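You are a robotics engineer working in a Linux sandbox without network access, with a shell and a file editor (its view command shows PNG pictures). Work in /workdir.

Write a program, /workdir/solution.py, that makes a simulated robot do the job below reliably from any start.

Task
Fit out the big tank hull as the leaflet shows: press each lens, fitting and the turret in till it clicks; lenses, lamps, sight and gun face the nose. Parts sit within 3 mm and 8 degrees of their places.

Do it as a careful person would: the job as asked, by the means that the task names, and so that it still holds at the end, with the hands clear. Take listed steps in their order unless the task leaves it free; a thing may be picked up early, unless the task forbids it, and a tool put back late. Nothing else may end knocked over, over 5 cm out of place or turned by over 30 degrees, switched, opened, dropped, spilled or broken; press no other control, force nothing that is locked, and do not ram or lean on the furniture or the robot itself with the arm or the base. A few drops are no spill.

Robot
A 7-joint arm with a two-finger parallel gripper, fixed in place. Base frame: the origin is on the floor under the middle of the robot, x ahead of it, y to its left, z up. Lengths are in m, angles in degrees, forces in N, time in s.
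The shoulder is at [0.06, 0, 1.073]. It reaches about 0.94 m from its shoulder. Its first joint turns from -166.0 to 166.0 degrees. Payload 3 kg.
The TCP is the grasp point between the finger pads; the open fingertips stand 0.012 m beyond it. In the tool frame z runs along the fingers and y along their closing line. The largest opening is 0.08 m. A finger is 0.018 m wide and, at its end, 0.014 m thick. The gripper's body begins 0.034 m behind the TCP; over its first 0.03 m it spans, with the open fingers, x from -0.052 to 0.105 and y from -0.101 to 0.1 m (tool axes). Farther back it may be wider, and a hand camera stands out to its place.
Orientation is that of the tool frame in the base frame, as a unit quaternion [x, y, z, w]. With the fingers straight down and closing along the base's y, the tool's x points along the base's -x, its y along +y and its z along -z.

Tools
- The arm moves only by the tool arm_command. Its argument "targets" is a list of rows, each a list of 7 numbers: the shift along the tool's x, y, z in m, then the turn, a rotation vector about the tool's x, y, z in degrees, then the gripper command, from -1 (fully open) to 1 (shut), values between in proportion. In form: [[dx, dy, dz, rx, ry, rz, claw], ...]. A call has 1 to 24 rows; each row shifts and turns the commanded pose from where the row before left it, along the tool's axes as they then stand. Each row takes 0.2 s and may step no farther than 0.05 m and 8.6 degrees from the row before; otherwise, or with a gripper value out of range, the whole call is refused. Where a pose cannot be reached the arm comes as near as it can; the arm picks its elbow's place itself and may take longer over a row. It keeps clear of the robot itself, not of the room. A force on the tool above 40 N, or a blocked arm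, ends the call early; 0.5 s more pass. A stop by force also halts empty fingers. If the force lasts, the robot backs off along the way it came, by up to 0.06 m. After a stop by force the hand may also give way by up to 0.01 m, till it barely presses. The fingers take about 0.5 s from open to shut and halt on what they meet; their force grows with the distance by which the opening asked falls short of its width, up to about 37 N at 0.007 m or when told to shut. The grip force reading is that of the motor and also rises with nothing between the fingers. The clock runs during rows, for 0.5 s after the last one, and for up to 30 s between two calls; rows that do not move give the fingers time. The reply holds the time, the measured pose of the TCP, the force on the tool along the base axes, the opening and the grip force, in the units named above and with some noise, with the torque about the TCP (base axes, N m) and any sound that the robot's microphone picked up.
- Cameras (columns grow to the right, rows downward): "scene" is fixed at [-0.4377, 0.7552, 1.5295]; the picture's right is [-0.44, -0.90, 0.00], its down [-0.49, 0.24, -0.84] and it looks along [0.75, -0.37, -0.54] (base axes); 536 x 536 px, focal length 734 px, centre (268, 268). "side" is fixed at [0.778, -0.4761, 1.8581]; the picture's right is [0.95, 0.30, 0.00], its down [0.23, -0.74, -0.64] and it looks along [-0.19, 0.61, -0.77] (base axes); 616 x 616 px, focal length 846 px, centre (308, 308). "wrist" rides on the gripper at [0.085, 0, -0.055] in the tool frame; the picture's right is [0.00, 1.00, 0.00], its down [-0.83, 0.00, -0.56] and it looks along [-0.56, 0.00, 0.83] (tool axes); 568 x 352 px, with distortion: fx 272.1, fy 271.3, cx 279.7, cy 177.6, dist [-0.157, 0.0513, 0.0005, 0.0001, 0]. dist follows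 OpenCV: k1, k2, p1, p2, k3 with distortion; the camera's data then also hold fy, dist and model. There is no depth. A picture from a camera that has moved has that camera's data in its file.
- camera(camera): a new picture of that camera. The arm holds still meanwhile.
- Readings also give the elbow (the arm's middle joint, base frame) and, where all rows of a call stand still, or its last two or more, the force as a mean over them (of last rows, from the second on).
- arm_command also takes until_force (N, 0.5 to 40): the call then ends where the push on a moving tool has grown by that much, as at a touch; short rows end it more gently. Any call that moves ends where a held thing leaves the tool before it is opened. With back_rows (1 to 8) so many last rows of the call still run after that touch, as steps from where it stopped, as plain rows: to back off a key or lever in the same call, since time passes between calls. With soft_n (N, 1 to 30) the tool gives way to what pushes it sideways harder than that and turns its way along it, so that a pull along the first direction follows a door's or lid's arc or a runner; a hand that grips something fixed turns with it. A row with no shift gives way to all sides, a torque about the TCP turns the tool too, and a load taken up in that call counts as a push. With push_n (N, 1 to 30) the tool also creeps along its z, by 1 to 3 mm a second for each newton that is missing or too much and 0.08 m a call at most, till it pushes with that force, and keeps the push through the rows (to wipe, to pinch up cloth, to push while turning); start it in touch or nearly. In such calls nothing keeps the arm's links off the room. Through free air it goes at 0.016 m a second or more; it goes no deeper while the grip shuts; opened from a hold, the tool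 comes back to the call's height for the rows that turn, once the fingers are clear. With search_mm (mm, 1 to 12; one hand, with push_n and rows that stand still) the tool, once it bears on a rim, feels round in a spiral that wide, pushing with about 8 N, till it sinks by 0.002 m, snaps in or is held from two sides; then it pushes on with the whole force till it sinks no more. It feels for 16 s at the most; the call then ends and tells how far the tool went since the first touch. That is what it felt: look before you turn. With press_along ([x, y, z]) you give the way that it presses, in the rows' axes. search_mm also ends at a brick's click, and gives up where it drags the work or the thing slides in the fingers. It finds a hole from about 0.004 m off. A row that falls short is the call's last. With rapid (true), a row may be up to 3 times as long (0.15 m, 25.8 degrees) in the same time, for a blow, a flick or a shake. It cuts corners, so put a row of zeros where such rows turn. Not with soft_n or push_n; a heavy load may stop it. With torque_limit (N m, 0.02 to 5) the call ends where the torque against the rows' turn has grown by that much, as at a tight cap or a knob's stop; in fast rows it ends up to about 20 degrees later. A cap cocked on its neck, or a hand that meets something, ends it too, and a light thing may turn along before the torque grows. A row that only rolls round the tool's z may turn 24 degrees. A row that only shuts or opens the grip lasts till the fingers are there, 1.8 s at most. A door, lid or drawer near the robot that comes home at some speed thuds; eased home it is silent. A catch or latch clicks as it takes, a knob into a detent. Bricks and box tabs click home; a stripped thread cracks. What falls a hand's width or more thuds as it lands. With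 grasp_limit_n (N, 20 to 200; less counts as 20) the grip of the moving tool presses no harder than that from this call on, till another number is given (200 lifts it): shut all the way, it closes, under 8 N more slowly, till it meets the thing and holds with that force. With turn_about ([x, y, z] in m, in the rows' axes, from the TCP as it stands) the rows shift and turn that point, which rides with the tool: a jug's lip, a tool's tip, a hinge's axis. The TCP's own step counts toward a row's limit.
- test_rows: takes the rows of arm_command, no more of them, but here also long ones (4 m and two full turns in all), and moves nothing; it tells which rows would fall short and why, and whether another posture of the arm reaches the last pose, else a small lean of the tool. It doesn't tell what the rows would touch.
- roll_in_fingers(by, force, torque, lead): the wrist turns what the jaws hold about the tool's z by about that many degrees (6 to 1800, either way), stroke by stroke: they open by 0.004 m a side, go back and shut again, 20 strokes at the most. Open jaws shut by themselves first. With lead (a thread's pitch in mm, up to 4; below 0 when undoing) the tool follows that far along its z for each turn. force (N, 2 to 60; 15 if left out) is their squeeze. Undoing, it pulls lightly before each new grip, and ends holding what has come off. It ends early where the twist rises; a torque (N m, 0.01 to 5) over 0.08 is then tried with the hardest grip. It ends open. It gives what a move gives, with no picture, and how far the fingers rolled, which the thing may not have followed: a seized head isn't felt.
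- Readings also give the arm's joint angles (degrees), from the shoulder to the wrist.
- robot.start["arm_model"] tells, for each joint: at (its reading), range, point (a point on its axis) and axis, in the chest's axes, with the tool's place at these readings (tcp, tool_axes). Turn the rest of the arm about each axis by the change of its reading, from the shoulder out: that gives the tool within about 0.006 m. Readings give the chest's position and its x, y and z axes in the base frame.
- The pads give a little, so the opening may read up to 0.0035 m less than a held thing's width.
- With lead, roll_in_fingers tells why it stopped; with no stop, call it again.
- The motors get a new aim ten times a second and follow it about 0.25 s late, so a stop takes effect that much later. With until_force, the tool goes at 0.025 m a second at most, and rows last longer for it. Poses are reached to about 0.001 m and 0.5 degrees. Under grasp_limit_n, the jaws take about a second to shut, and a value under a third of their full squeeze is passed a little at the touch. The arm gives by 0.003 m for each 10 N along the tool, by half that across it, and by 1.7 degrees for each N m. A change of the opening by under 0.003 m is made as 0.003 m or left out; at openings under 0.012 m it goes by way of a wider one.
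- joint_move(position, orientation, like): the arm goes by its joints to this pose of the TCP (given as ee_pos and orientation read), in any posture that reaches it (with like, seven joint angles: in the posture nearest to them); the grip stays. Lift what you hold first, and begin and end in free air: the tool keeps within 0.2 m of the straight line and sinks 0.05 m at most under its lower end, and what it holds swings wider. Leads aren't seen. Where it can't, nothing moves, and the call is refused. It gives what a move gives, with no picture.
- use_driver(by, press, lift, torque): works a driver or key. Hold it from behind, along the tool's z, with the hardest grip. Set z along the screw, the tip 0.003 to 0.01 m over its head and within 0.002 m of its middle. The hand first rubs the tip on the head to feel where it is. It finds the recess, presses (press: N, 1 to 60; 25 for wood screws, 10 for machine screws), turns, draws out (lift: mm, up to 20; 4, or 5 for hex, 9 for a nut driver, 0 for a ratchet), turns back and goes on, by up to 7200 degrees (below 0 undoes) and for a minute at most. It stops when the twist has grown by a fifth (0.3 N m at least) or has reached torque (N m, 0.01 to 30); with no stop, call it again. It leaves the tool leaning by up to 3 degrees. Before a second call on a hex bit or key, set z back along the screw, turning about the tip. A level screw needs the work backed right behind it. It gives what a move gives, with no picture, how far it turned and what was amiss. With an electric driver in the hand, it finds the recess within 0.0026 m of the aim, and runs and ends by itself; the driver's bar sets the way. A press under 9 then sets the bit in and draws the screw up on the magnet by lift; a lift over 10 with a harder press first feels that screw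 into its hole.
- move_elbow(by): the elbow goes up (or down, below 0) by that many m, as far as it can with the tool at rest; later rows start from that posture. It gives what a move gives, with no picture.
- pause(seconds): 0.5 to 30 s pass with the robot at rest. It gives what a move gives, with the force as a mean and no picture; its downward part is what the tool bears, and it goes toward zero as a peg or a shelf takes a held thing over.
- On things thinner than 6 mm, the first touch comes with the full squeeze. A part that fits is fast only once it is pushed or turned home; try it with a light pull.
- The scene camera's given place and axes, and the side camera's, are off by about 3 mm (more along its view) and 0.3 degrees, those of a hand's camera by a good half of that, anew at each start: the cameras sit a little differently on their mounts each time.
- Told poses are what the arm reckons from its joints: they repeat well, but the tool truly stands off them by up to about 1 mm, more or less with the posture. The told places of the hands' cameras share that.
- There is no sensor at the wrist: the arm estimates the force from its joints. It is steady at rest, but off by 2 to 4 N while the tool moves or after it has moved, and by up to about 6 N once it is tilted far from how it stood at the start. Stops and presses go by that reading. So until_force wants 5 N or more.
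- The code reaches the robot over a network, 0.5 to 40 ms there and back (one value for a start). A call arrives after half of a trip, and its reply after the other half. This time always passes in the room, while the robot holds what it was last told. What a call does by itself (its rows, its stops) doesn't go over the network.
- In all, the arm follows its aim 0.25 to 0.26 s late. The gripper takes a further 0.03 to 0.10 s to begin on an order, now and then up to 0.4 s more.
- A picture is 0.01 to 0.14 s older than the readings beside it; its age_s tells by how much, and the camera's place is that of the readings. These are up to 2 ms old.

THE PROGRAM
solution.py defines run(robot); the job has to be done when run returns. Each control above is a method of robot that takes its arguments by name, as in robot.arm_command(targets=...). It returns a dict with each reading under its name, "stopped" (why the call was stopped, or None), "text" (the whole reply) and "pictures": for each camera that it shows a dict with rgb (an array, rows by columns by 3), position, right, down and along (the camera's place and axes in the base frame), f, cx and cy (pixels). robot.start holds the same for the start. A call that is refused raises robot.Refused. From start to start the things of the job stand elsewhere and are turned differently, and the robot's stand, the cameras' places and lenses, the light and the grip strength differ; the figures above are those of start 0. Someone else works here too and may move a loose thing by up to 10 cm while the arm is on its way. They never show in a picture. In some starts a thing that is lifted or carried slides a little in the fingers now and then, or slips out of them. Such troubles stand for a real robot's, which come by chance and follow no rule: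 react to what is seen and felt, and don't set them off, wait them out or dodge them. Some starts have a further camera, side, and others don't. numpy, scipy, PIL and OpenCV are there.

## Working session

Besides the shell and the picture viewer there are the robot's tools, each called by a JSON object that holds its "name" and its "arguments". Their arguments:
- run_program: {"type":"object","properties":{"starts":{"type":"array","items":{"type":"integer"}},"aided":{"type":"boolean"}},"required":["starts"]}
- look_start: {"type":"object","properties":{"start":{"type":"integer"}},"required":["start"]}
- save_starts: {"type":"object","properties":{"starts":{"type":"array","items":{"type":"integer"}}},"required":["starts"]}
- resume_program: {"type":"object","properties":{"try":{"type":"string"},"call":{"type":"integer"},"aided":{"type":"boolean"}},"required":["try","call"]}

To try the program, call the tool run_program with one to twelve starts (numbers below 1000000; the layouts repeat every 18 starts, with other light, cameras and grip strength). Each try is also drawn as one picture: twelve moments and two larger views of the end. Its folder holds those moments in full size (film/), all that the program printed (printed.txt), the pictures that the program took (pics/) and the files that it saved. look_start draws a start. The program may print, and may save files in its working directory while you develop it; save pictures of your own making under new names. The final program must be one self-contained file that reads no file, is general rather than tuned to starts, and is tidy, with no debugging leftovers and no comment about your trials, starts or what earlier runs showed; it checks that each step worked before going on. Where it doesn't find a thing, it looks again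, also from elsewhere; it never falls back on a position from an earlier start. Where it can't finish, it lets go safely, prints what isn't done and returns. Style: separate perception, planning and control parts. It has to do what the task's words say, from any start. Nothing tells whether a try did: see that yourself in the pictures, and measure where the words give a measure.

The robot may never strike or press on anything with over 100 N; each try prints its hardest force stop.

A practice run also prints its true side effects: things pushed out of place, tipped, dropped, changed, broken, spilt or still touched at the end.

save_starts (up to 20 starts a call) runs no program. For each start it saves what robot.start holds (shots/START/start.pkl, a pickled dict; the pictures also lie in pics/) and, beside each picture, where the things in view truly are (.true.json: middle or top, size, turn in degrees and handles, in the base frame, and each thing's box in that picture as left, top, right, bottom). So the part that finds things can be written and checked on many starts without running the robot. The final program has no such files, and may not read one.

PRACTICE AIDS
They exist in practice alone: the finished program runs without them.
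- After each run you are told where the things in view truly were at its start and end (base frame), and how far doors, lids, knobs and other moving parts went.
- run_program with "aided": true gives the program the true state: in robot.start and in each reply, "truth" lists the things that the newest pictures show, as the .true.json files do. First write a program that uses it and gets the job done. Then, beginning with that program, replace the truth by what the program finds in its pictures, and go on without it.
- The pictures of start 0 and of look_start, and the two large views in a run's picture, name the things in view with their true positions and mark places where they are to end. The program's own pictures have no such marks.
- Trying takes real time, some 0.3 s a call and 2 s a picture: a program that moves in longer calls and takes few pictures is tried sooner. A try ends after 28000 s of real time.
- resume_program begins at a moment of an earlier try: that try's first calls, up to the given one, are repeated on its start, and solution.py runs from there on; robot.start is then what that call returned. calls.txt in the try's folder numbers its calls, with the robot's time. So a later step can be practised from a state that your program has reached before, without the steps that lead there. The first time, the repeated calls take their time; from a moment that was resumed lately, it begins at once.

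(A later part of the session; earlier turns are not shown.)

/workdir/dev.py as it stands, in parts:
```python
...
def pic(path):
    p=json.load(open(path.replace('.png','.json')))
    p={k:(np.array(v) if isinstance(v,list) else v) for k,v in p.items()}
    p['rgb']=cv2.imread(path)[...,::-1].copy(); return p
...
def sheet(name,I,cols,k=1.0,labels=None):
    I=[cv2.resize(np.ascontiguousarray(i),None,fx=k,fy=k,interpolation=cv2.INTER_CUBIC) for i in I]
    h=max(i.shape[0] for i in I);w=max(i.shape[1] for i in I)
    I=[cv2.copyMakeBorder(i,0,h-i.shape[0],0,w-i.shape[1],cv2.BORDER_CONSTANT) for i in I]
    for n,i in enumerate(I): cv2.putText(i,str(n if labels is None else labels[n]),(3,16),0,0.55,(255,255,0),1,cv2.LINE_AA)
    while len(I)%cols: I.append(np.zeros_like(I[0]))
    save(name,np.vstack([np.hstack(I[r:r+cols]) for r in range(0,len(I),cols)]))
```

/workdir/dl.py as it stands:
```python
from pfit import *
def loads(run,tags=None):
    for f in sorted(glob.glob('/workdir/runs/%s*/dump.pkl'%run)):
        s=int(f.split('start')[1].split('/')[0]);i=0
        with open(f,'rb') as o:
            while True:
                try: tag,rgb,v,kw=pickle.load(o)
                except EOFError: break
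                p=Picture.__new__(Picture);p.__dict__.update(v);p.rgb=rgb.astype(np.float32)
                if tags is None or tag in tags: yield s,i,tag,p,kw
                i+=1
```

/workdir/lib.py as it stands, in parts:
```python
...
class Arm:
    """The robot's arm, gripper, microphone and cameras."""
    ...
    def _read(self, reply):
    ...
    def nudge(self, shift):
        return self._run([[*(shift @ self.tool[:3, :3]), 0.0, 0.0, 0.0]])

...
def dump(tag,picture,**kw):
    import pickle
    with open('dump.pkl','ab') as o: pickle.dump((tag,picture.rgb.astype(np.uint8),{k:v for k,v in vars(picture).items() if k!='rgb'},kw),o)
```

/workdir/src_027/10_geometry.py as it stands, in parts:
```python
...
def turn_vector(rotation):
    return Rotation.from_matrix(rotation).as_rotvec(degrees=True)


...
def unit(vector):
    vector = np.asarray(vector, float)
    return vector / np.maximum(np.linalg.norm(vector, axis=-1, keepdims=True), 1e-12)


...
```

```bash
cd /workdir; ls runs | tail -4; python - <<'E'
import dev,glob
R='runs/027_start138/pics/%s_wrist.png'
N=['302','306','311','313','316','318','320','325','329','349','370','372']
dev.sheet('z',[dev.pic(R%n)['rgb'] for n in N],3,1.0,N)
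E
sed -n '264,336p' runs/027_start138/calls.txt | awk '{printf "%s %s %s; ", $1,$2,substr($4,1,3)}'; echo; grep -n -A28 '^lens' runs/028_start135/log.txt | head -70
```

```text
027_start138
027_start139
028_start135
028_start138
264 266.4 arm; 265 267.6 arm; 266 268.7 arm; 267 272.6 arm; 268 272.6 cam; 269 275.3 arm; 270 277.4 arm; 271 278.8 arm; 272 278.8 cam; 273 279.7 arm; 274 281.1 arm; 275 281.8 arm; 276 283.2 arm; 277 283.2 cam; 278 286.8 arm; 279 286.8 cam; 280 289.6 arm; 281 289.6 cam; 282 292.4 arm; 283 292.4 cam; 284 296.6 arm; 285 296.6 cam; 286 299.2 arm; 287 300.9 arm; 288 301.8 arm; 289 303.2 arm; 290 303.2 cam; 291 304.1 arm; 292 306.6 arm; 293 306.6 cam; 294 308.0 arm; 295 308.7 arm; 296 309.4 arm; 297 310.1 arm; 298 310.8 arm; 299 311.6 arm; 300 312.3 arm; 301 313.0 arm; 302 313.7 arm; 303 314.4 arm; 304 315.1 arm; 305 315.8 arm; 306 316.5 arm; 307 317.2 arm; 308 317.9 arm; 309 318.6 arm; 310 319.4 arm; 311 320.6 arm; 312 321.7 arm; 313 321.7 cam; 314 322.9 arm; 315 323.8 arm; 316 324.5 arm; 317 325.2 arm; 318 326.0 arm; 319 326.7 arm; 320 327.4 arm; 321 328.1 arm; 322 328.8 arm; 323 329.5 arm; 324 330.2 arm; 325 330.9 arm; 326 331.6 arm; 327 332.3 arm; 328 333.1 arm; 329 333.8 arm; 330 334.5 arm; 331 335.2 arm; 332 336.3 arm; 333 336.3 cam; 334 337.4 arm; 335 337.4 cam; 336 339.2 arm; 
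10:lens [438.2 546.1 745.3] (6, 0.016, 14)
11-  hidden 0
12-  stock locker 0.65 grille 0.72 drum 0.66 lamp 0.73 lens 0.66 sight 0.61
13-  close look 0.66 0.797 0.743 [438.6 546.8 745.3] -12 [19.3 43.3 34.0 110.8 -38.7 23.8 0.6]
14-  gripped 15 [0.169 0.099 0.353] [-0.184 -0.033 -0.164] [0.500 -0.200 0.500]
15-  inhand 0.716 1 0.746
16-  hull 0.73 163 [2.7 0.3 1.2] z 741.9
17-  lined up 2.94 0.357 [24.5 46.7 41.7 108.4 -41.1 29.0 -12.0]
18-    p [0.0 0.0 -1.6] [0.1 0.2 -1.7] [0.200 -0.200 0.100] 15
19-    p [0.0 0.0 -3.2] [0.1 0.1 -3.1] [0.300 -0.200 0.300] 15
20-    p [0.0 0.0 -4.8] [-0.1 0.5 -4.5] [-0.900 0.900 -0.100] 15
21-    p [0.0 0.0 -6.4] [-0.1 0.7 -5.2] [-2.2 0.5 3.1] 15
22-    p [-0.2 0.1 -8.0] [-0.1 0.7 -5.2] [-3.0 -1.0 6.4] 15
23-    p [-0.5 -0.1 -9.6] [-0.2 0.7 -5.2] [-0.9 0.4 7.6] 15
24-    p [-0.6 -0.0 -11.2] [-0.2 0.7 -5.3] [-1.6 -1.2 11.8] 15
25-    p [-0.8 -0.1 -12.8] [-0.2 0.7 -5.3] [-1.8 -1.8 13.7] 15
26-  ! None snap 
27-    p [-1.0 -0.3 -14.4] [-0.5 0.8 -6.7] [-2.6 -2.0 15.8] 15
28-    eased [-0.5 0.9 -6.6] [-1.1 -0.4 3.2]
29-  pressed True [-1.268 1.138 -0.613]
30:lens [95.7 577.6 745.4] (1, 0.016, 0)
31-  hidden 0
32-  stock locker 0.75 drum 0.75 lamp 0.72 lens 0.49
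33-  close look 0.494 1.06 0.141 [95.3 578.6 745.4] 5.16 [45.0 38.2 40.8 118.2 -40.4 38.5 17.6]
34-  gripped 15 [-0.240 0.247 0.206] [-0.092 0.239 0.382] [0.900 -1.500 1.000]
35-  inhand 0.782 0 0.782
36-  hull 0.811 244 [-0.802 0.312 -0.026] z 741.9
37-  lined up 0.914 0.202 [32.7 42.1 40.7 106.3 -37.6 45.8 -7.6]
38-    p [0.0 0.0 -1.6] [-0.100 0.400 -1.200] [-0.200 -0.300 -0.100] 15
39-    p [0.0 0.0 -3.2] [0.2 0.0 -2.7] [0.100 -0.700 0.000] 15
40-    p [0.0 0.0 -4.8] [0.0 0.8 -4.2] [0.400 0.500 -0.500] 15
41-    p [0.0 0.0 -6.4] [0.5 1.1 -4.8] [-0.9 0.2 2.8] 15
42-    p [0.0 0.0 -8.0] [0.4 1.3 -5.2] [-0.8 -2.1 6.1] 15
43-    p [-0.1 -0.2 -9.6] [0.4 1.2 -5.3] [-1.3 0.5 8.0] 15
44-    p [-0.2 -0.2 -11.2] [0.3 1.1 -5.4] [-0.4 -1.9 11.9] 15
45-    p [-0.2 -0.3 -12.8] [0.3 1.2 -5.5] [-0.7 -2.7 14.1] 15
46-  ! None snap 
47-    p [-0.3 -0.6 -14.4] [0.3 1.2 -6.3] [-2.5 -3.1 17.1] 15
48-    eased [0.3 1.2 -6.3] [-1.7 0.8 2.2]
49-  pressed True [-0.126 0.775 -0.377]
50-lamp [498.4 540.5 745.6] (2, 0.014, 0)
51-  hidden 0
52-  stock grille 0.73 lamp 0.84 sight 0.65
53-  close look 0.844 1.09 0.184 [498.1 539.4 745.6] 4.09 [23.0 51.8 34.3 89.1 -35.5 50.1 -23.6]
54-  gripped 12.9 [0.125 0.288 -0.376] [-0.414 0.229 -0.372] [0.100 0.500 1.000]
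55-  inhand 0.667 0 0.667
56-  hull 0.886 202 [0.508 -0.800 0.672] z 742.6
57-  lined up 1.22 0.235 [27.7 43.8 40.0 102.6 -37.5 47.4 -14.7]
58-    p [0.0 0.0 -1.6] [0.200 -0.100 -1.300] [-0.600 -0.200 0.400] 12.9
```

View /workdir/v/z.png

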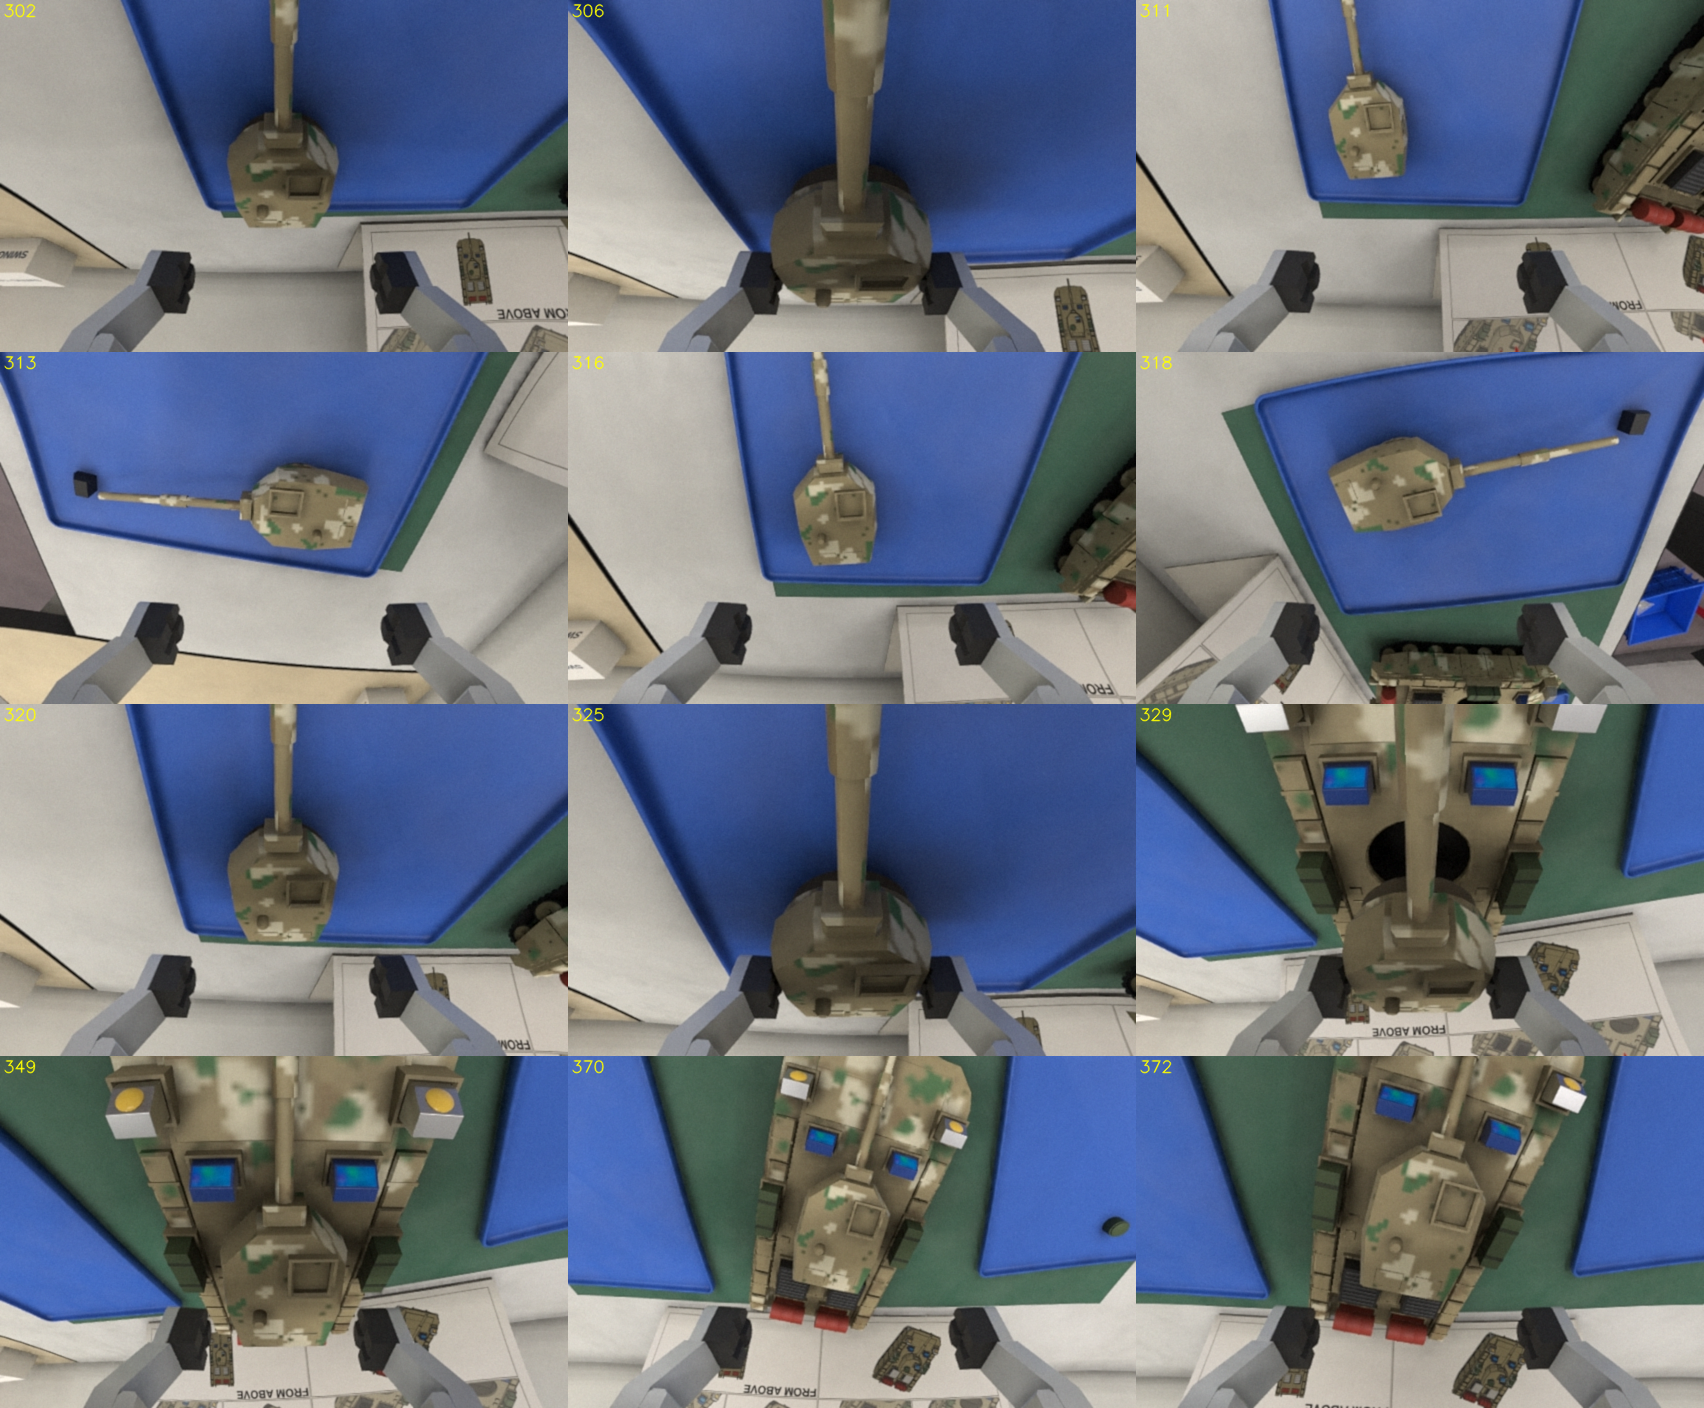

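```bash
cd /workdir; cat src/10_geometry.py | sed -n 1,81p; cat > h_probe.py <<'E'

def run(robot):
    s=robot.start
    print([k for k in s], list(s.get("pictures",{})))
    arm=Arm.__new__(Arm);arm.robot=robot;arm.snapped=False;arm.pops=[];arm._read(s);arm.claw=1.0
    print(arm.tool[:3,3],arm.tool[:3,2],arm.opening,arm.force,s.get("finger_force"))
    start,rest=arm.tool[:3,3],arm.force
    asked,load=np.zeros(3),np.zeros(3)
    R=arm.tool[:3,:3]
    fw=unit(np.cross(R[:,1],Z));B=np.stack([fw,np.cross(Z,fw),Z],axis=1)
    for i in range(17):
        step=arm.YIELD*load*[1,1,0]*(load[2]>3)-arm.PRESS_STEP*Z
        arm.nudge(step);asked=asked+step;load=arm.force-rest
        print(i,np.round(asked@B*1e3,1),np.round((arm.tool[:3,3]-start)@B*1e3,1),np.round(load@B,1),np.round(turn_vector(R.T@arm.tool[:3,:3]),1),round(arm.opening*1e3,1),arm.snapped)
        if i%2==0: robot.camera(camera="wrist")
        if arm.snapped or np.linalg.norm(load)>30: break
E
./build.sh h_probe.py
```

```text
"""Fit out the big model tank: lenses, lamps, lockers, grilles, drums, turret, cupola, sight.

The hand camera finds the hull and the parts by fitting models of their colours and edges. Each part is
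gripped, lined up over its socket by sight and pressed in till it clicks, in the order of the leaflet.

Parts of this file: geometry, perception, planning, control, the job.
Lengths are in m and angles in degrees. A pose is a 4 x 4 matrix.
"""
import itertools
from contextlib import contextmanager, suppress
from dataclasses import dataclass, field, replace

import cv2
import numpy as np
from scipy.spatial.transform import Rotation

MM = 0.001
X, Y, Z = np.eye(3)


# ================================================== geometry

def turn(axis, degrees):
    return Rotation.from_rotvec(np.asarray(axis, float) * degrees, degrees=True).as_matrix()


def turn_vector(rotation):
    return Rotation.from_matrix(rotation).as_rotvec(degrees=True)


def make_pose(place=(0, 0, 0), rotation=None):
    pose = np.eye(4)
    pose[:3, 3] = place
    if rotation is not None:
        pose[:3, :3] = rotation
    return pose


def inverse(pose):
    return make_pose(-pose[:3, :3].T @ pose[:3, 3], pose[:3, :3].T)


def apply(pose, points):
    return np.asarray(points, float) @ pose[:3, :3].T + pose[:3, 3]


def shifted(pose, shift):
    return make_pose(pose[:3, 3] + shift, pose[:3, :3])


def unit(vector):
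    vector = np.asarray(vector, float)
    return vector / np.maximum(np.linalg.norm(vector, axis=-1, keepdims=True), 1e-12)


def heading(vector):
    return float(np.degrees(np.arctan2(vector[1], vector[0])))


def wrap(degrees):
    return (degrees + 180.0) % 360.0 - 180.0


def difference(a, b):
    """Distance and angle between two poses."""
    return (float(np.linalg.norm(a[:3, 3] - b[:3, 3])),
            float(np.linalg.norm(turn_vector(a[:3, :3].T @ b[:3, :3]))))


def is_upright(pose):
    return pose[2, 2] > 0.98


def between(a, b, share):
    rotation = a[:3, :3] @ turn(turn_vector(a[:3, :3].T @ b[:3, :3]), share)
    return make_pose(a[:3, 3] + share * (b[:3, 3] - a[:3, 3]), rotation)


def pointing_down(yaw, lean=0.0):
    """Tool axes: fingers down, the hand camera looking toward yaw, the fingertips leant that way."""
    return turn(Z, yaw) @ turn(Y, -lean) @ np.diag([-1.0, 1.0, -1.0])
```

{"name": "resume_program", "arguments": {"try": "027_start135", "call": 34}}

```text
start 135: the program ran to its end; ended at 59 s after 20 calls; force stops 0; side effects: big lens is still touched; picture: runs/029_start135/film.png
truly, at the start (base frame, m): big tank hull middle [0.288, 0.658, 0.769], turned 11.0 degrees; foil lens block middle [0.096, 0.577, 0.752], turned 5.0 degrees; foil lens block middle [0.439, 0.546, 0.752], turned -12.0 degrees; model headlamp middle [0.021, 0.576, 0.753], turned -7.0 degrees; model headlamp middle [0.499, 0.54, 0.753], turned 4.0 degrees; big stowage locker middle [0.094, 0.657, 0.752], turned 4.0 degrees; big stowage locker middle [0.441, 0.616, 0.752], turned -10.0 degrees; engine grille middle [0.009, 0.656, 0.752], turned -4.0 degrees; engine grille middle [0.457, 0.69, 0.752], turned -2.0 degrees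; model fuel drum middle [0.087, 0.742, 0.756], turned 7.0 degrees; model fuel drum middle [0.465, 0.757, 0.756], turned -11.0 degrees; big gun turret middle [0.567, 0.665, 0.767], turned -6.0 degrees; foil gun sight middle [0.563, 0.53, 0.753], turned -11.0 degrees; round cupola middle [0.007, 0.741, 0.751], turned 1.0 degrees; blue kitting tray middle [0.049, 0.662, 0.747], turned 1.0 degrees
truly, at the end (base frame, m): big tank hull middle [0.288, 0.658, 0.769], turned 11.0 degrees; foil lens block middle [0.096, 0.577, 0.752], turned 5.0 degrees; foil lens block middle [0.325, 0.605, 0.803], turned 12.0 degrees; model headlamp middle [0.021, 0.576, 0.753], turned -7.0 degrees; model headlamp middle [0.499, 0.54, 0.753], turned 4.0 degrees; big stowage locker middle [0.094, 0.657, 0.752], turned 4.0 degrees; big stowage locker middle [0.441, 0.616, 0.752], turned -10.0 degrees; engine grille middle [0.009, 0.656, 0.752], turned -4.0 degrees; engine grille middle [0.457, 0.69, 0.752], turned -2.0 degrees; model fuel drum middle [0.087, 0.742, 0.756], turned 7.0 degrees; model fuel drum middle [0.465, 0.757, 0.756], turned -11.0 degrees; big gun turret middle [0.567, 0.665, 0.767], turned -6.0 degrees; foil gun sight middle [0.563, 0.53, 0.753], turned -11.0 degrees; round cupola middle [0.007, 0.741, 0.751], turned 1.0 degrees; blue kitting tray middle [0.514, 0.644, 0.747], turned -6.0 degrees; blue kitting tray middle [0.049, 0.662, 0.747], turned 1.0 degrees
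['stopped', 'text', 't', 'ee_pos', 'orientation', 'contact_force', 'wrist_torque', 'opening', 'finger_force', 'joint angles', 'elbow', "joints allow a turn about the tool's z of", 'chest position', 'chest axes', 'pictures', 'arm_model'] []
[0.3245 0.6043 0.8192] [-0.05442847  0.2401435  -0.96921032] 0.015 [0.7 0.4 0.6] 40.7
0 [ 0.   0.  -1.6] [-0.3 -0.3 -1.9] [-0.2 -0.2  0.2] [-0.1  0.1  0. ] 15.0 False
1 [ 0.   0.  -3.2] [-0.3 -0.3 -2. ] [-0.2 -0.1  2.5] [0. 0. 0.] 15.0 False
2 [ 0.   0.  -4.8] [-0.3 -0.3 -2.1] [-1.6  0.7  6.8] [ 0.1  0.1 -0. ] 15.0 False
3 [-0.2  0.1 -6.4] [-0.2 -0.3 -2.1] [-2.3  1.2  9. ] [ 0.1  0.1 -0. ] 15.0 False
4 [-0.4  0.2 -8. ] [-0.1 -0.2 -2.2] [ 0.   0.1 11.4] [0.2 0.1 0.1] 15.0 False
5 [-0.4  0.2 -9.6] [-0.  -0.2 -2.2] [-1.4  0.7 15.5] [0.2 0.1 0.1] 15.0 False
6 [ -0.5   0.3 -11.2] [ 0.2 -0.1 -2.4] [-1.6  0.9 17.4] [0.2 0.1 0.1] 15.0 False
7 [ -0.7   0.4 -12.8] [ 1.  -0.3 -3.1] [-0.3  0.6 19. ] [ 0.2  0.  -0. ] 15.0 False
8 [ -0.7   0.4 -14.4] [ 1.5 -0.2 -3.9] [ 0.7  0.9 20.6] [ 0.3 -0.2 -0. ] 15.0 False
9 [ -0.7   0.5 -16. ] [ 1.7 -0.1 -4.1] [ 1.4  0.  22.8] [ 0.3 -0.2 -0.1] 15.0 False
10 [ -0.5   0.5 -17.6] [ 1.8 -0.1 -4.2] [ 0.2  0.9 26.5] [ 0.3 -0.4 -0.2] 15.0 False
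11 [ -0.5   0.6 -19.2] [ 1.9  0.  -4.4] [-0.2  1.3 28.4] [ 0.4 -0.4 -0.1] 15.0 False
12 [ -0.5   0.7 -20.8] [ 2.2  0.2 -4.9] [-1.1  2.1 31.9] [ 0.5 -0.4 -0.2] 15.0 False
```

{"name": "resume_program", "arguments": {"try": "027_start138", "call": 295}}

```text
start 138: the program ran to its end; ended at 321 s after 26 calls; force stops 0; side effects: big turret is still touched; picture: runs/030_start138/film.png
truly, at the start (base frame, m): big tank hull middle [0.612, 0.403, 0.769], turned -61.0 degrees; foil lens block middle [0.399, 0.435, 0.752], turned -33.0 degrees; foil lens block middle [0.65, 0.179, 0.752], turned -53.0 degrees; model headlamp middle [0.339, 0.48, 0.753], turned -45.0 degrees; model headlamp middle [0.691, 0.135, 0.753], turned -37.0 degrees; big stowage locker middle [0.447, 0.499, 0.752], turned -34.0 degrees; big stowage locker middle [0.697, 0.231, 0.752], turned -51.0 degrees; engine grille middle [0.379, 0.55, 0.752], turned -42.0 degrees; engine grille middle [0.757, 0.277, 0.752], turned -43.0 degrees; model fuel drum middle [0.494, 0.57, 0.756], turned -31.0 degrees; model fuel drum middle [0.808, 0.322, 0.756], turned -52.0 degrees; big gun turret middle [0.825, 0.186, 0.767], turned -47.0 degrees; foil gun sight middle [0.734, 0.086, 0.753], turned -52.0 degrees; round cupola middle [0.43, 0.618, 0.751], turned -37.0 degrees
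truly, at the end (base frame, m): big tank hull middle [0.612, 0.403, 0.769], turned -61.0 degrees; foil lens block middle [0.548, 0.398, 0.8], turned -61.0 degrees; foil lens block middle [0.574, 0.352, 0.8], turned -61.0 degrees; model headlamp middle [0.514, 0.401, 0.8], turned -60.0 degrees; model headlamp middle [0.559, 0.321, 0.8], turned -61.0 degrees; big stowage locker middle [0.585, 0.446, 0.801], turned -60.0 degrees; big stowage locker middle [0.635, 0.358, 0.801], turned -60.0 degrees; engine grille middle [0.652, 0.451, 0.799], turned -61.0 degrees; engine grille middle [0.673, 0.412, 0.799], turned -61.0 degrees; model fuel drum middle [0.691, 0.472, 0.797], turned 119.0 degrees; model fuel drum middle [0.712, 0.435, 0.797], turned -61.0 degrees; big gun turret middle [0.562, 0.375, 0.796], turned -61.0 degrees; foil gun sight middle [0.734, 0.086, 0.753], turned -52.0 degrees; round cupola middle [0.43, 0.618, 0.751], turned -37.0 degrees; blue kitting tray middle [0.414, 0.53, 0.747], turned -37.0 degrees; leaflet middle [0.796, 0.554, 0.883], turned -45.0 degrees
['stopped', 'text', 't', 'ee_pos', 'orientation', 'contact_force', 'wrist_torque', 'opening', 'finger_force', 'joint angles', 'elbow', "joints allow a turn about the tool's z of", 'chest position', 'chest axes', 'pictures', 'arm_model'] []
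[0.603  0.3984 0.8354] [ 0.22111859  0.12701511 -0.9669404 ] 0.0536 [-2.5 -1.9  4.5] 27.0
0 [ 0.   0.  -1.6] [ 0.   0.  -0.1] [-1.7 -0.3  2.9] [0. 0. 0.] 53.6 False
1 [ 0.   0.  -3.2] [-0.3 -0.2 -0.4] [-1.8  0.7  5.7] [-0.  -0.3  0.1] 53.6 False
2 [-0.2  0.1 -4.8] [ 0.   0.2 -1.2] [-2.1 -1.1  6.3] [ 0.  -0.1  0.1] 53.6 False
3 [-0.4 -0.  -6.4] [-0.1  0.2 -1.3] [-1.7 -0.1  8.7] [ 0.1 -0.2  0.1] 53.6 False
4 [-0.6 -0.  -8. ] [-0.1  0.2 -1.3] [-2.7 -0.2 10.9] [-0.  -0.4  0.1] 53.6 False
5 [-0.8 -0.1 -9.6] [-1.2 -0.  -2.3] [-3.4 -1.1 12.8] [-0.  -0.4  0.1] 53.6 False
6 [ -1.2  -0.2 -11.2] [-1.6 -0.  -2.8] [-5.1 -0.  15.5] [ 0.  -0.5  0.1] 53.6 False
7 [ -1.7  -0.2 -12.8] [-2.3  0.2 -3.1] [-6.2 -0.1 16.8] [ 0.  -0.6  0.1] 53.6 False
8 [ -2.3  -0.2 -14.4] [-2.6  0.2 -3.4] [-6.9 -0.4 18.9] [ 0.  -0.6  0.1] 53.7 False
9 [ -3.   -0.2 -16. ] [-2.8  0.2 -3.9] [-7.5 -0.4 20.9] [-0.  -0.7  0.1] 53.7 False
10 [ -3.7  -0.3 -17.6] [-3.2  0.4 -4.4] [-7.7 -0.9 22.9] [ 0.1 -0.9  0.1] 53.7 False
11 [ -4.5  -0.4 -19.2] [-3.8  0.4 -4.7] [-7.3  0.7 24.6] [ 0.  -1.1  0.1] 54.1 False
12 [ -5.2  -0.3 -20.8] [-5.6  0.2 -5.9] [-10.4   0.3  25.3] [-0.3 -1.   0. ] 54.1 False
13 [ -6.3  -0.3 -22.4] [-6.7  0.4 -6.6] [-12.5  -0.4  26.7] [-0.3 -1.   0. ] 54.1 False
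14 [ -7.5  -0.3 -24. ] [-7.8  0.3 -8.2] [-11.1   0.2  26.8] [-0.1 -0.9 -0. ] 54.2 False
15 [ -8.6  -0.3 -25.6] [-8.3  0.7 -9.3] [-10.2   1.4  27.4] [-0.1 -1.   0.1] 54.2 False
16 [ -9.6  -0.1 -27.2] [-8.3  0.7 -9.3] [-7.8  0.3 28. ] [-0.  -1.2  0.1] 54.2 False
```

```bash
cd /workdir; cat pstat.py | head -40; grep -A30 '^turret' runs/028_start138/log.txt | head -34; ls -d runs/0{17,19,20,24,28}_* | wc -l
```

```text
import sys,re,glob,numpy as np,collections
num=lambda l:[float(x) for x in re.findall(r'-?\d+\.?\d*(?:e-?\d+)?',l)]
R=collections.defaultdict(list)
for f in sorted(sum((glob.glob('runs/%s*/log.txt'%a) for a in sys.argv[1:]),[])):
    P=[]
    for l in open(f):
        t=l.split()
        if re.match(r'[a-z]+ \[',l): kind=t[0]
        elif l.startswith('    p'): P.append(num(l))
        elif t[0]=='eased': E=num(l)
        elif t[0]=='pressed':
            v=num(l);P=np.array(P);h=P[:,5]-E[2]+v[2]   # height over the nominal seat
            F=np.linalg.norm(P[:,6:9],axis=1)
            if t[1]=='True':
                R[kind].append((max([0]+list(F[h>(6 if kind=='turret' else 4.5 if kind=='cupola' else 2.7)])),F[-1],v[2],h[F>8][0] if (F>8).any() else np.nan,np.hypot(v[0],v[1])))
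            P=[]
        elif t[0]=='THUMB': P=[]
np.set_printoptions(precision=1,suppress=True)
for k,v in R.items():
    v=np.array(v);print(k,len(v),'early F',np.sort(v[:,0])[-4:],'snapF',np.percentile(v[:,1],[0,50,100]),'end z',np.percentile(v[:,2],[0,50,100]),'h at 8N',np.nanpercentile(v[:,3],[0,50,90,100]),'xy',np.percentile(v[:,4],[50,90,100]))
turret [859.3 219.0 746.0] (10, 0.0545, 20)
  hidden 0
  stock turret 0.73
  close look 0.726 0.506 0.0349 [859.1 219.5 745.9] -46.8 [9.2 58.2 6.4 69.2 8.6 35.7 -37.8]
  gripped 53.9 [-0.043 -0.747 -0.282] [-0.116 0.114 0.352] [-1.2 0.0 1.6]
  inhand 0.488 0 0.488
  hull 0.824 205 [-0.731 0.136 -0.105] z 741.9
  lined up 0.593 0.163 [44.2 31.9 -7.6 114.6 2.6 14.0 6.6]
    p [0.0 0.0 -1.6] [0.000 0.000 -1.300] [0.700 0.600 1.200] 53.9
    p [0.0 0.0 -3.2] [0.3 -0.3 -3.0] [0.400 1.000 -0.100] 53.9
    p [0.0 0.0 -4.8] [0.4 0.1 -4.4] [1.000 -0.100 0.800] 53.9
    p [0.0 0.0 -6.4] [0.3 -0.1 -6.3] [1.200 -0.700 0.300] 53.9
    p [0.0 0.0 -8.0] [0.4 -0.2 -7.6] [0.600 -0.900 0.200] 53.9
    p [0.0 0.0 -9.6] [0.6 -0.2 -8.9] [1.300 0.300 -0.300] 53.9
    p [0.0 0.0 -11.2] [0.7 0.0 -10.3] [1.6 1.8 1.0] 53.9
    p [0.0 0.0 -12.8] [0.7 0.1 -10.4] [0.9 1.2 4.3] 53.9
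    p [0.1 0.1 -14.4] [0.9 0.1 -10.4] [0.4 0.8 6.3] 53.9
    p [0.1 0.2 -16.0] [1.0 0.1 -10.5] [-0.7 -0.1 9.6] 53.9
    p [0.1 0.2 -17.6] [1.0 0.1 -10.5] [0.1 -0.9 12.6] 53.9
    p [0.1 0.1 -19.2] [1.0 0.2 -10.6] [-0.3 -1.3 14.6] 53.9
    p [0.0 -0.0 -20.8] [1.1 0.2 -10.6] [-1.5 -2.2 18.0] 53.9
    p [-0.1 -0.2 -22.4] [1.2 0.2 -10.7] [-2.1 -2.7 19.9] 53.9
  ! None snap 
    p [-0.3 -0.5 -24.0] [0.8 -0.4 -11.5] [-2.8 -2.7 21.3] 53.9
    eased [0.8 -0.4 -11.5] [1.3 2.4 0.4]
  pressed True [0.250 -0.508 -0.327]
cupola [429.8 618.0 745.4] (0, 0.019, 0)
  hidden 0
  stock cupola 0.81
  close look 0.806 0.814 5.28e-15 [429.9 618.8 745.4] 10 [57.9 49.1 1.6 83.7 -1.7 47.2 4.9]
  gripped 18 [-0.198 -0.909 -0.092] [-0.362 0.199 -0.181] [-0.6 0.2 2.8]
50
```

```bash
cd /workdir; python pstat.py 017 019 020 024 028; python - <<'E'
import dev,glob
R='runs/027_start138/pics/%s_wrist.png'
f=sorted(glob.glob('runs/030_start138/pics/*wrist.png'));print(f)
I=[dev.pic(R%n)['rgb'] for n in ('306','325','329')]+[dev.pic(x)['rgb'] for x in (f[-9],f[-5],f[-1])]
dev.sheet('z',[i[:,130:440] for i in I],3,2.0,['306','325','329','p0','p8','p16'])
E
grep -h -A5 '^turret' runs/0{17,19,20,24}*/log.txt | grep -c inhand; grep -h -A5 '^turret' runs/0{17,19,20,24}*/log.txt | grep inhand | awk '{printf "%s/%s/%s ",$2,$3,$4}'
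```

```text
lens 100 early F [2.5 2.5 4.  4.9] snapF [ 4.2 16.8 20.7] end z [-1.3 -0.6  0.5] h at 8N [-0.2  0.5  1.   1.6] xy [0.4 0.9 1.7]
lamp 98 early F [2.3 2.7 3.1 4.4] snapF [ 8.3 16.4 21.7] end z [-1.4 -0.5  0.7] h at 8N [-0.3  0.5  1.1  1.7] xy [0.3 0.7 1.1]
locker 100 early F [ 2.7  3.   3.4 11.5] snapF [ 7.4 16.2 21.1] end z [-1.5 -0.4  1.6] h at 8N [-0.5  0.6  1.1  3.1] xy [0.5 0.8 1.2]
grille 98 early F [2.1 2.1 2.3 2.3] snapF [11.3 17.4 23. ] end z [-1.9 -0.8  0.3] h at 8N [-0.9  0.3  0.8  1.7] xy [0.5 1.  1.4]
drum 100 early F [2.2 2.6 2.9 3.2] snapF [11.2 17.6 24.6] end z [-1.3 -0.4  0.3] h at 8N [-0.2  0.7  1.3  1.9] xy [0.4 0.8 1.1]
turret 49 early F [5.2 6.  6.1 6.6] snapF [15.9 20.  29.8] end z [-1.1 -0.3  0.9] h at 8N [-0.4  0.9  1.5  2. ] xy [0.5 0.9 3.8]
cupola 48 early F [3.7 5.3 5.9 8.6] snapF [ 3.1 15.7 19.1] end z [-1.7 -0.7  1.5] h at 8N [-0.5  0.4  3.5  7.8] xy [0.5 1.4 2.5]
sight 48 early F [2.1 2.2 2.3 2.3] snapF [ 7.1 16.  22.1] end z [-1.4 -0.2  0.5] h at 8N [0.2 1.  1.5 2.1] xy [0.5 1.  1.3]
['runs/030_start138/pics/334_wrist.png', 'runs/030_start138/pics/337_wrist.png', 'runs/030_start138/pics/340_wrist.png', 'runs/030_start138/pics/343_wrist.png', 'runs/030_start138/pics/346_wrist.png', 'runs/030_start138/pics/349_wrist.png', 'runs/030_start138/pics/352_wrist.png', 'runs/030_start138/pics/355_wrist.png', 'runs/030_start138/pics/358_wrist.png']
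51
0.7/90/[0.360 0.778/36/[0.201 0.777/103/[-0.111 0.692/39/[0.346 0.76/96/[0.147 0.623/106/[-2.0 0.808/26/[0.476 0.915/106/[0.090 0.803/76/[0.220 0.662/68/[0.026 0.574/68/[0.433 0.553/38/[0.084 0.783/92/[0.322 0.824/102/[-0.888 0.806/103/[-0.185 0.605/38/[0.410 0.75/40/[0.235 0.86/100/[-0.026 0.858/106/[-0.058 0.868/106/[0.388 0.745/98/[-0.198 0.83/106/[0.227 0.602/103/[-0.398 0.858/106/[0.488 0.562/105/[0.084 0.629/105/[-0.245 0.8/40/[-0.488 0.587/0/0.587 0.738/0/0.738 0.353/0/0.353 0.792/0/0.792 0.422/0/0.422 0.479/0/0.479 0.487/0/0.487 0.558/0/0.558 0.512/0/0.512 0.366/0/0.366 0.461/0/0.461 0.625/0/0.625 0.687/0/0.687 0.747/0/0.747 0.421/0/0.421 0.748/0/0.748 0.691/0/0.691 0.785/0/0.785 0.633/0/0.633 0.7/0/0.7 0.5/0/0.5 0.476/0/0.476 0.592/0/0.592 0.464/0/0.464 
```

View /workdir/v/z.png

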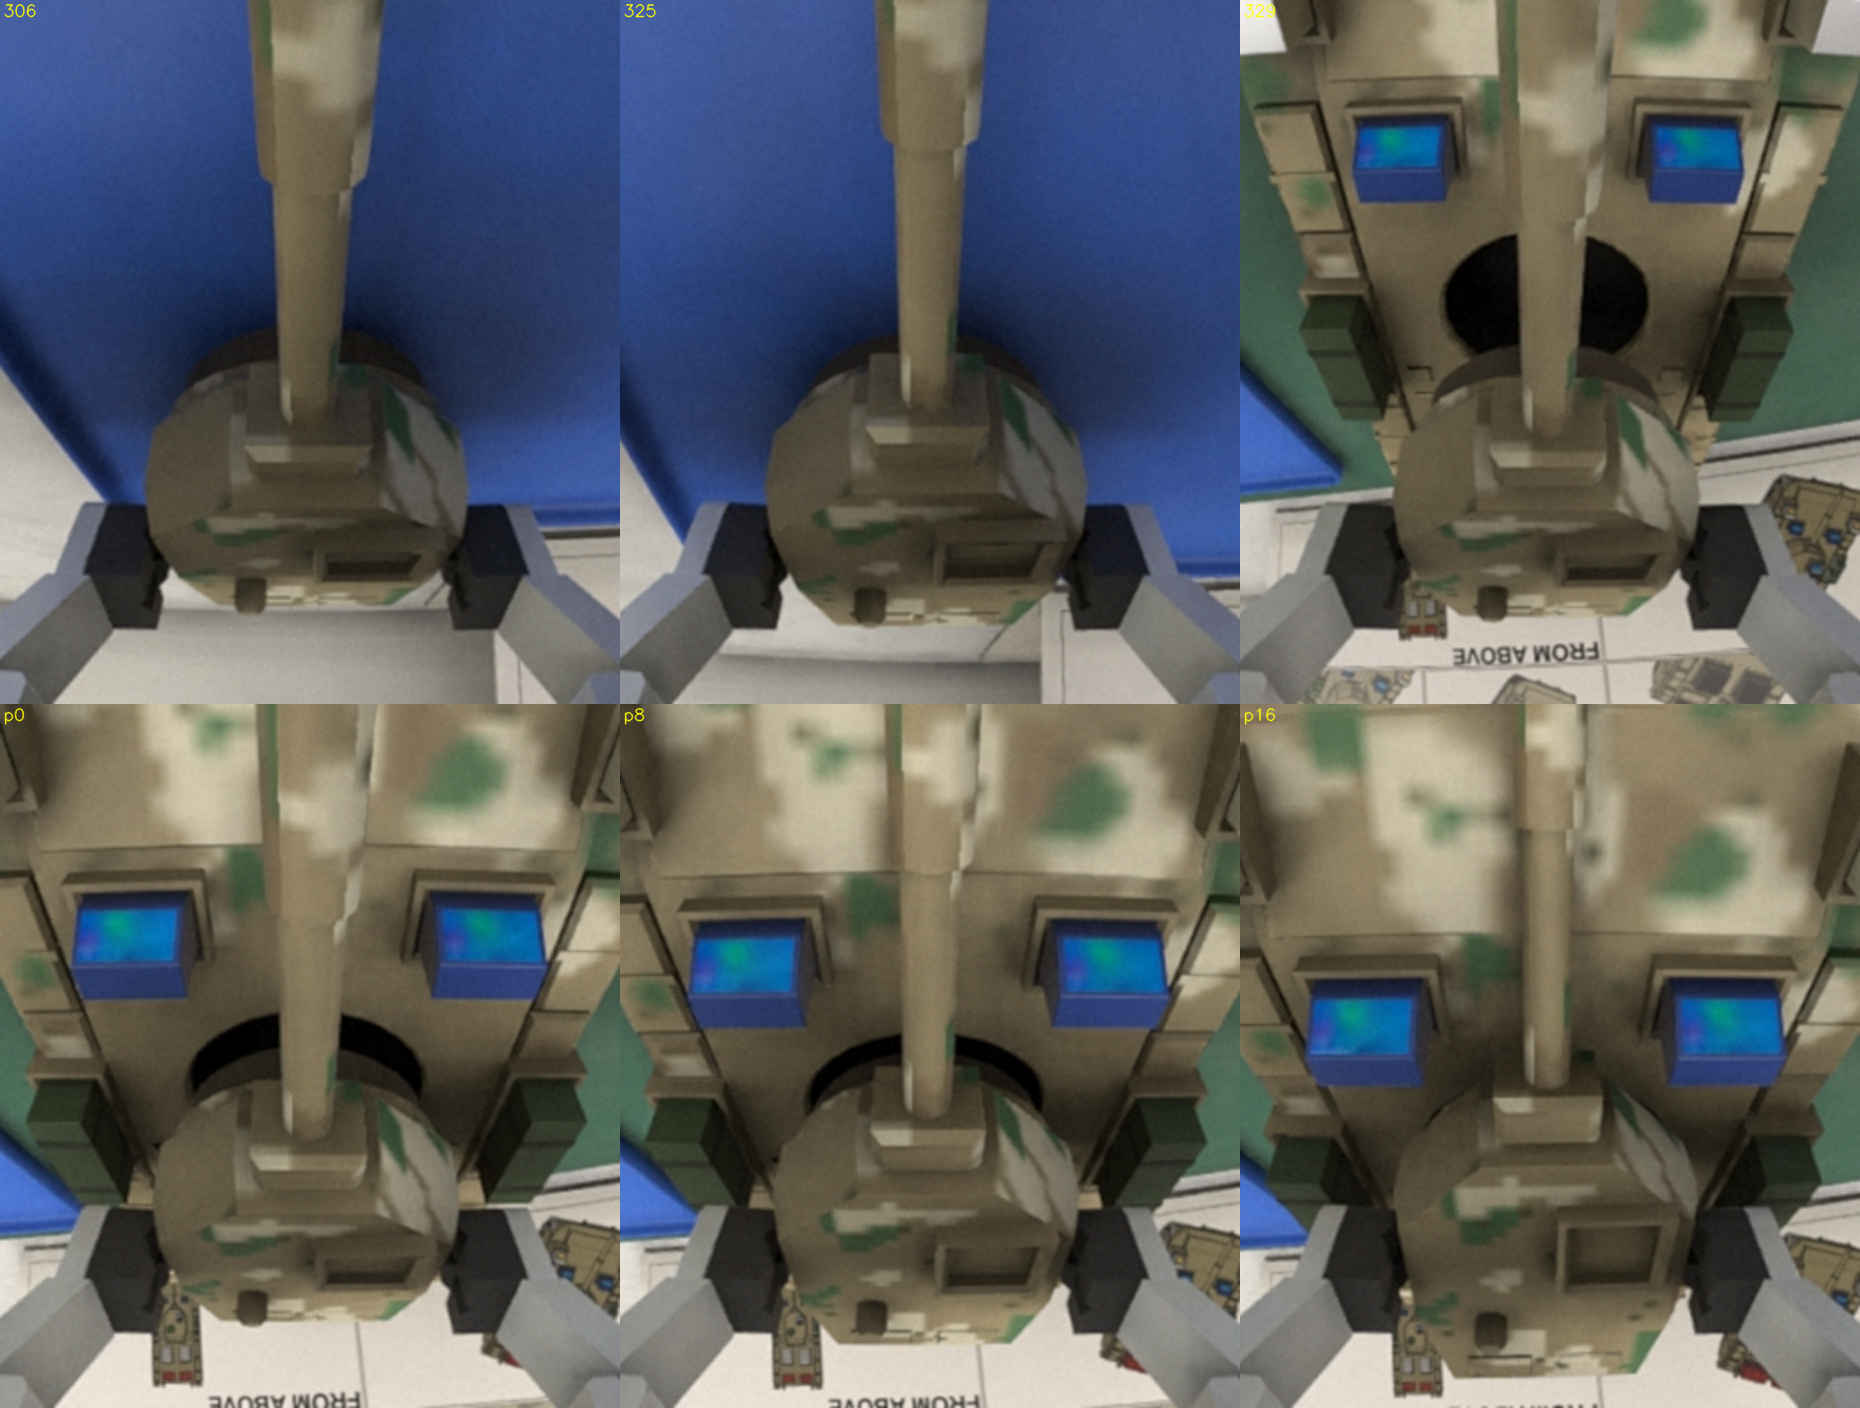

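```bash
cd /workdir; for f in $(grep -l 'pressed False' runs/01[5-9]*/log.txt runs/02*/log.txt); do echo "== $f"; awk '/^[a-z]+ \[/{k=$1} /pressed False/{print k,$0; c=1;next} c&&/THUMB|SETBACK|pressed|INSPECT/{print "     ->",$0; c=0}' $f; done | cut -c1-130; cat slides.py
```

```text
== runs/015_start37/log.txt
grille   pressed False [-0.490 -0.026 0.697]
     ->   pressed True [0.773 -0.716 -1.087]
drum   pressed False [0.2 0.7 1.9]
drum   pressed False [0.2 0.0 2.3]
drum   pressed False [-0.4 -1.0 4.0]
     -> SETBACK the drum did not click in
== runs/015_start38/log.txt
drum   pressed False [-0.2 0.1 2.4]
drum   pressed False [0.6 -0.1 2.8]
drum   pressed False [1.0 3.4 3.1]
     -> SETBACK the drum did not click in
== runs/015_start41/log.txt
lens   pressed False [-1.1 2.0 4.1]
     ->   pressed True [0.390 -0.626 1.092]
grille   pressed False [0.516 0.990 -0.237]
     ->   pressed True [0.042 0.537 -0.327]
drum   pressed False [1.2 2.9 3.2]
drum   pressed False [0.1 4.8 2.7]
drum   pressed False [0.6 5.0 2.1]
     -> SETBACK the drum did not click in
== runs/015_start43/log.txt
lens   pressed False [0.9 -0.1 1.6]
lens   pressed False [0.367 0.577 1.216]
lens   pressed False [0.332 0.201 0.990]
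     -> SETBACK the lens did not click in
== runs/015_start46/log.txt
lens   pressed False [0.9 1.1 3.9]
     ->   pressed True [0.871 0.646 0.979]
lens   pressed False [0.058 0.465 -0.155]
lens   pressed False [0.308 0.888 -0.079]
lens   pressed False [0.433 0.375 -0.241]
     -> SETBACK the lens did not click in
== runs/016_start43/log.txt
cupola   pressed False [1.214 -0.214 0.911]
     ->   THUMB True [0.984 0.372 0.610]
sight   pressed False [-0.2 0.4 4.1]
sight   pressed False [0.4 0.2 4.7]
     -> SETBACK the sight did not go in
== runs/017_start62/log.txt
turret   pressed False [-4.6 -4.0 5.7]
     ->   THUMB True [-0.0 0.9 3.5]
== runs/017_start67/log.txt
sight   pressed False [-0.8 -0.7 -2.0]
     ->   THUMB False [1.306 0.521 0.606]
== runs/019_start74/log.txt
turret   pressed False [1.4 -4.4 6.9]
turret   pressed False [-0.6 1.2 8.0]
turret   pressed False [0.1 -3.4 6.6]
     -> SETBACK the turret did not go in
== runs/020_start102/log.txt
grille   pressed False [0.408 0.075 -0.052]
     ->   THUMB grille True [0.195 0.885 0.059]
== runs/023_start102/log.txt
cupola   pressed False [-0.0 0.6 3.2]
     ->   THUMB cupola False [0.5 -0.3 7.0]
== runs/023_start107/log.txt
locker   pressed False [0.232 -0.432 0.024]
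     ->   THUMB locker False [-0.481 0.204 1.172]
== runs/024_start114/log.txt
grille   pressed False [0.642 -0.095 1.171]
     ->   THUMB grille True [0.026 -0.264 -0.031]
== runs/025_start102/log.txt
cupola   pressed False [1.0 0.3 4.0]
     ->   THUMB cupola False [-3.0 -1.8 -4.5]
import sys,re,glob
for f in sorted(glob.glob('runs/%s*/log.txt'%sys.argv[1])):
    kind=None;ref=None;out=[]
    for l in open(f):
        if l[0].isalpha(): kind=l.split()[0];ref=None
        if 'inhand' in l:
            v=[float(x) for x in re.findall(r'-?[\d.]+(?:e-?\d+)?',l)]
            if ref is None: ref=v
            elif v[0]<ref[0]-.2 or abs(v[2]-ref[2])+abs(v[4]-ref[4])>.7: out.append('%s %.2f>%.2f (%.1f %.1f %.1f) | %.2f (%.1f %.1f %.1f)'%(kind,ref[0],v[0],v[2]-ref[2],v[4]-ref[4],v[6]-ref[6],v[8],v[10],v[12],v[14]))
    print(f.split('/')[1],out)
```

```bash
cd /workdir; cat pfit.py | head -20; ls -la runs/02*/dump.pkl | awk '{s+=$5} END{print s/1e6, NR}'; cat > pairs.py <<'E'
import pickle,sys
from dl import *
import dev
out=[]
for run in ('020','021','022','023','024','025','026','028'):
    last=None
    for s,i,tag,p,kw in loads(run,('gripped','inhand')):
        p.rgb=p.rgb.astype(np.uint8)
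        if tag=='gripped': last=(s,p,kw)
        elif last and last[0]==s and last[2]['kind']==kw['kind']: out.append(('%s_%d_%d'%(run,s,i),kw['kind'],kw['held'],vars(last[1]),vars(p)))
print(len(out))
pickle.dump(out,open('pairs.pkl','wb'))
E
OMP_NUM_THREADS=1 python pairs.py
```

```text
# parametric model fitting (development only)
from lib import *
import dev,pickle,glob
np.set_printoptions(suppress=True,precision=2,linewidth=170)
def pfit(items,x,sig,widths=(3,2,1.5,1,.8,.8,.8),verbose=True,x0=None):
    """items(x)-> list of (picture,edges,pose); pictures fixed"""
    x=np.array(x,float);x0=x.copy() if x0 is None else np.array(x0,float);sig=np.array(sig,float)
    for w in widths:
        it=items(x);sc=[EdgeScan(p,e,T,max(3,2.5*w)//1) for p,e,T in it]
        J=[]
        for k in range(len(x)):
            y=x.copy();y[k]+=0.003*sig[k]
            cols=[]
            for s,(p,e,T),(p0,e0,T0) in zip(sc,items(y),it):
                cols.append(s.motion(apply(T,e.ends[s.index]).mean(1))/0.003 if len(e.ends)==len(e0.ends) else np.zeros(len(s.index)))
            J.append(np.concatenate(cols))
        J=np.array(J).T
        off,st=map(np.concatenate,zip(*(s.peaks(w) for s in sc)))
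        d=np.zeros(len(x))
        for _ in range(5):
1669.38 50
683
```

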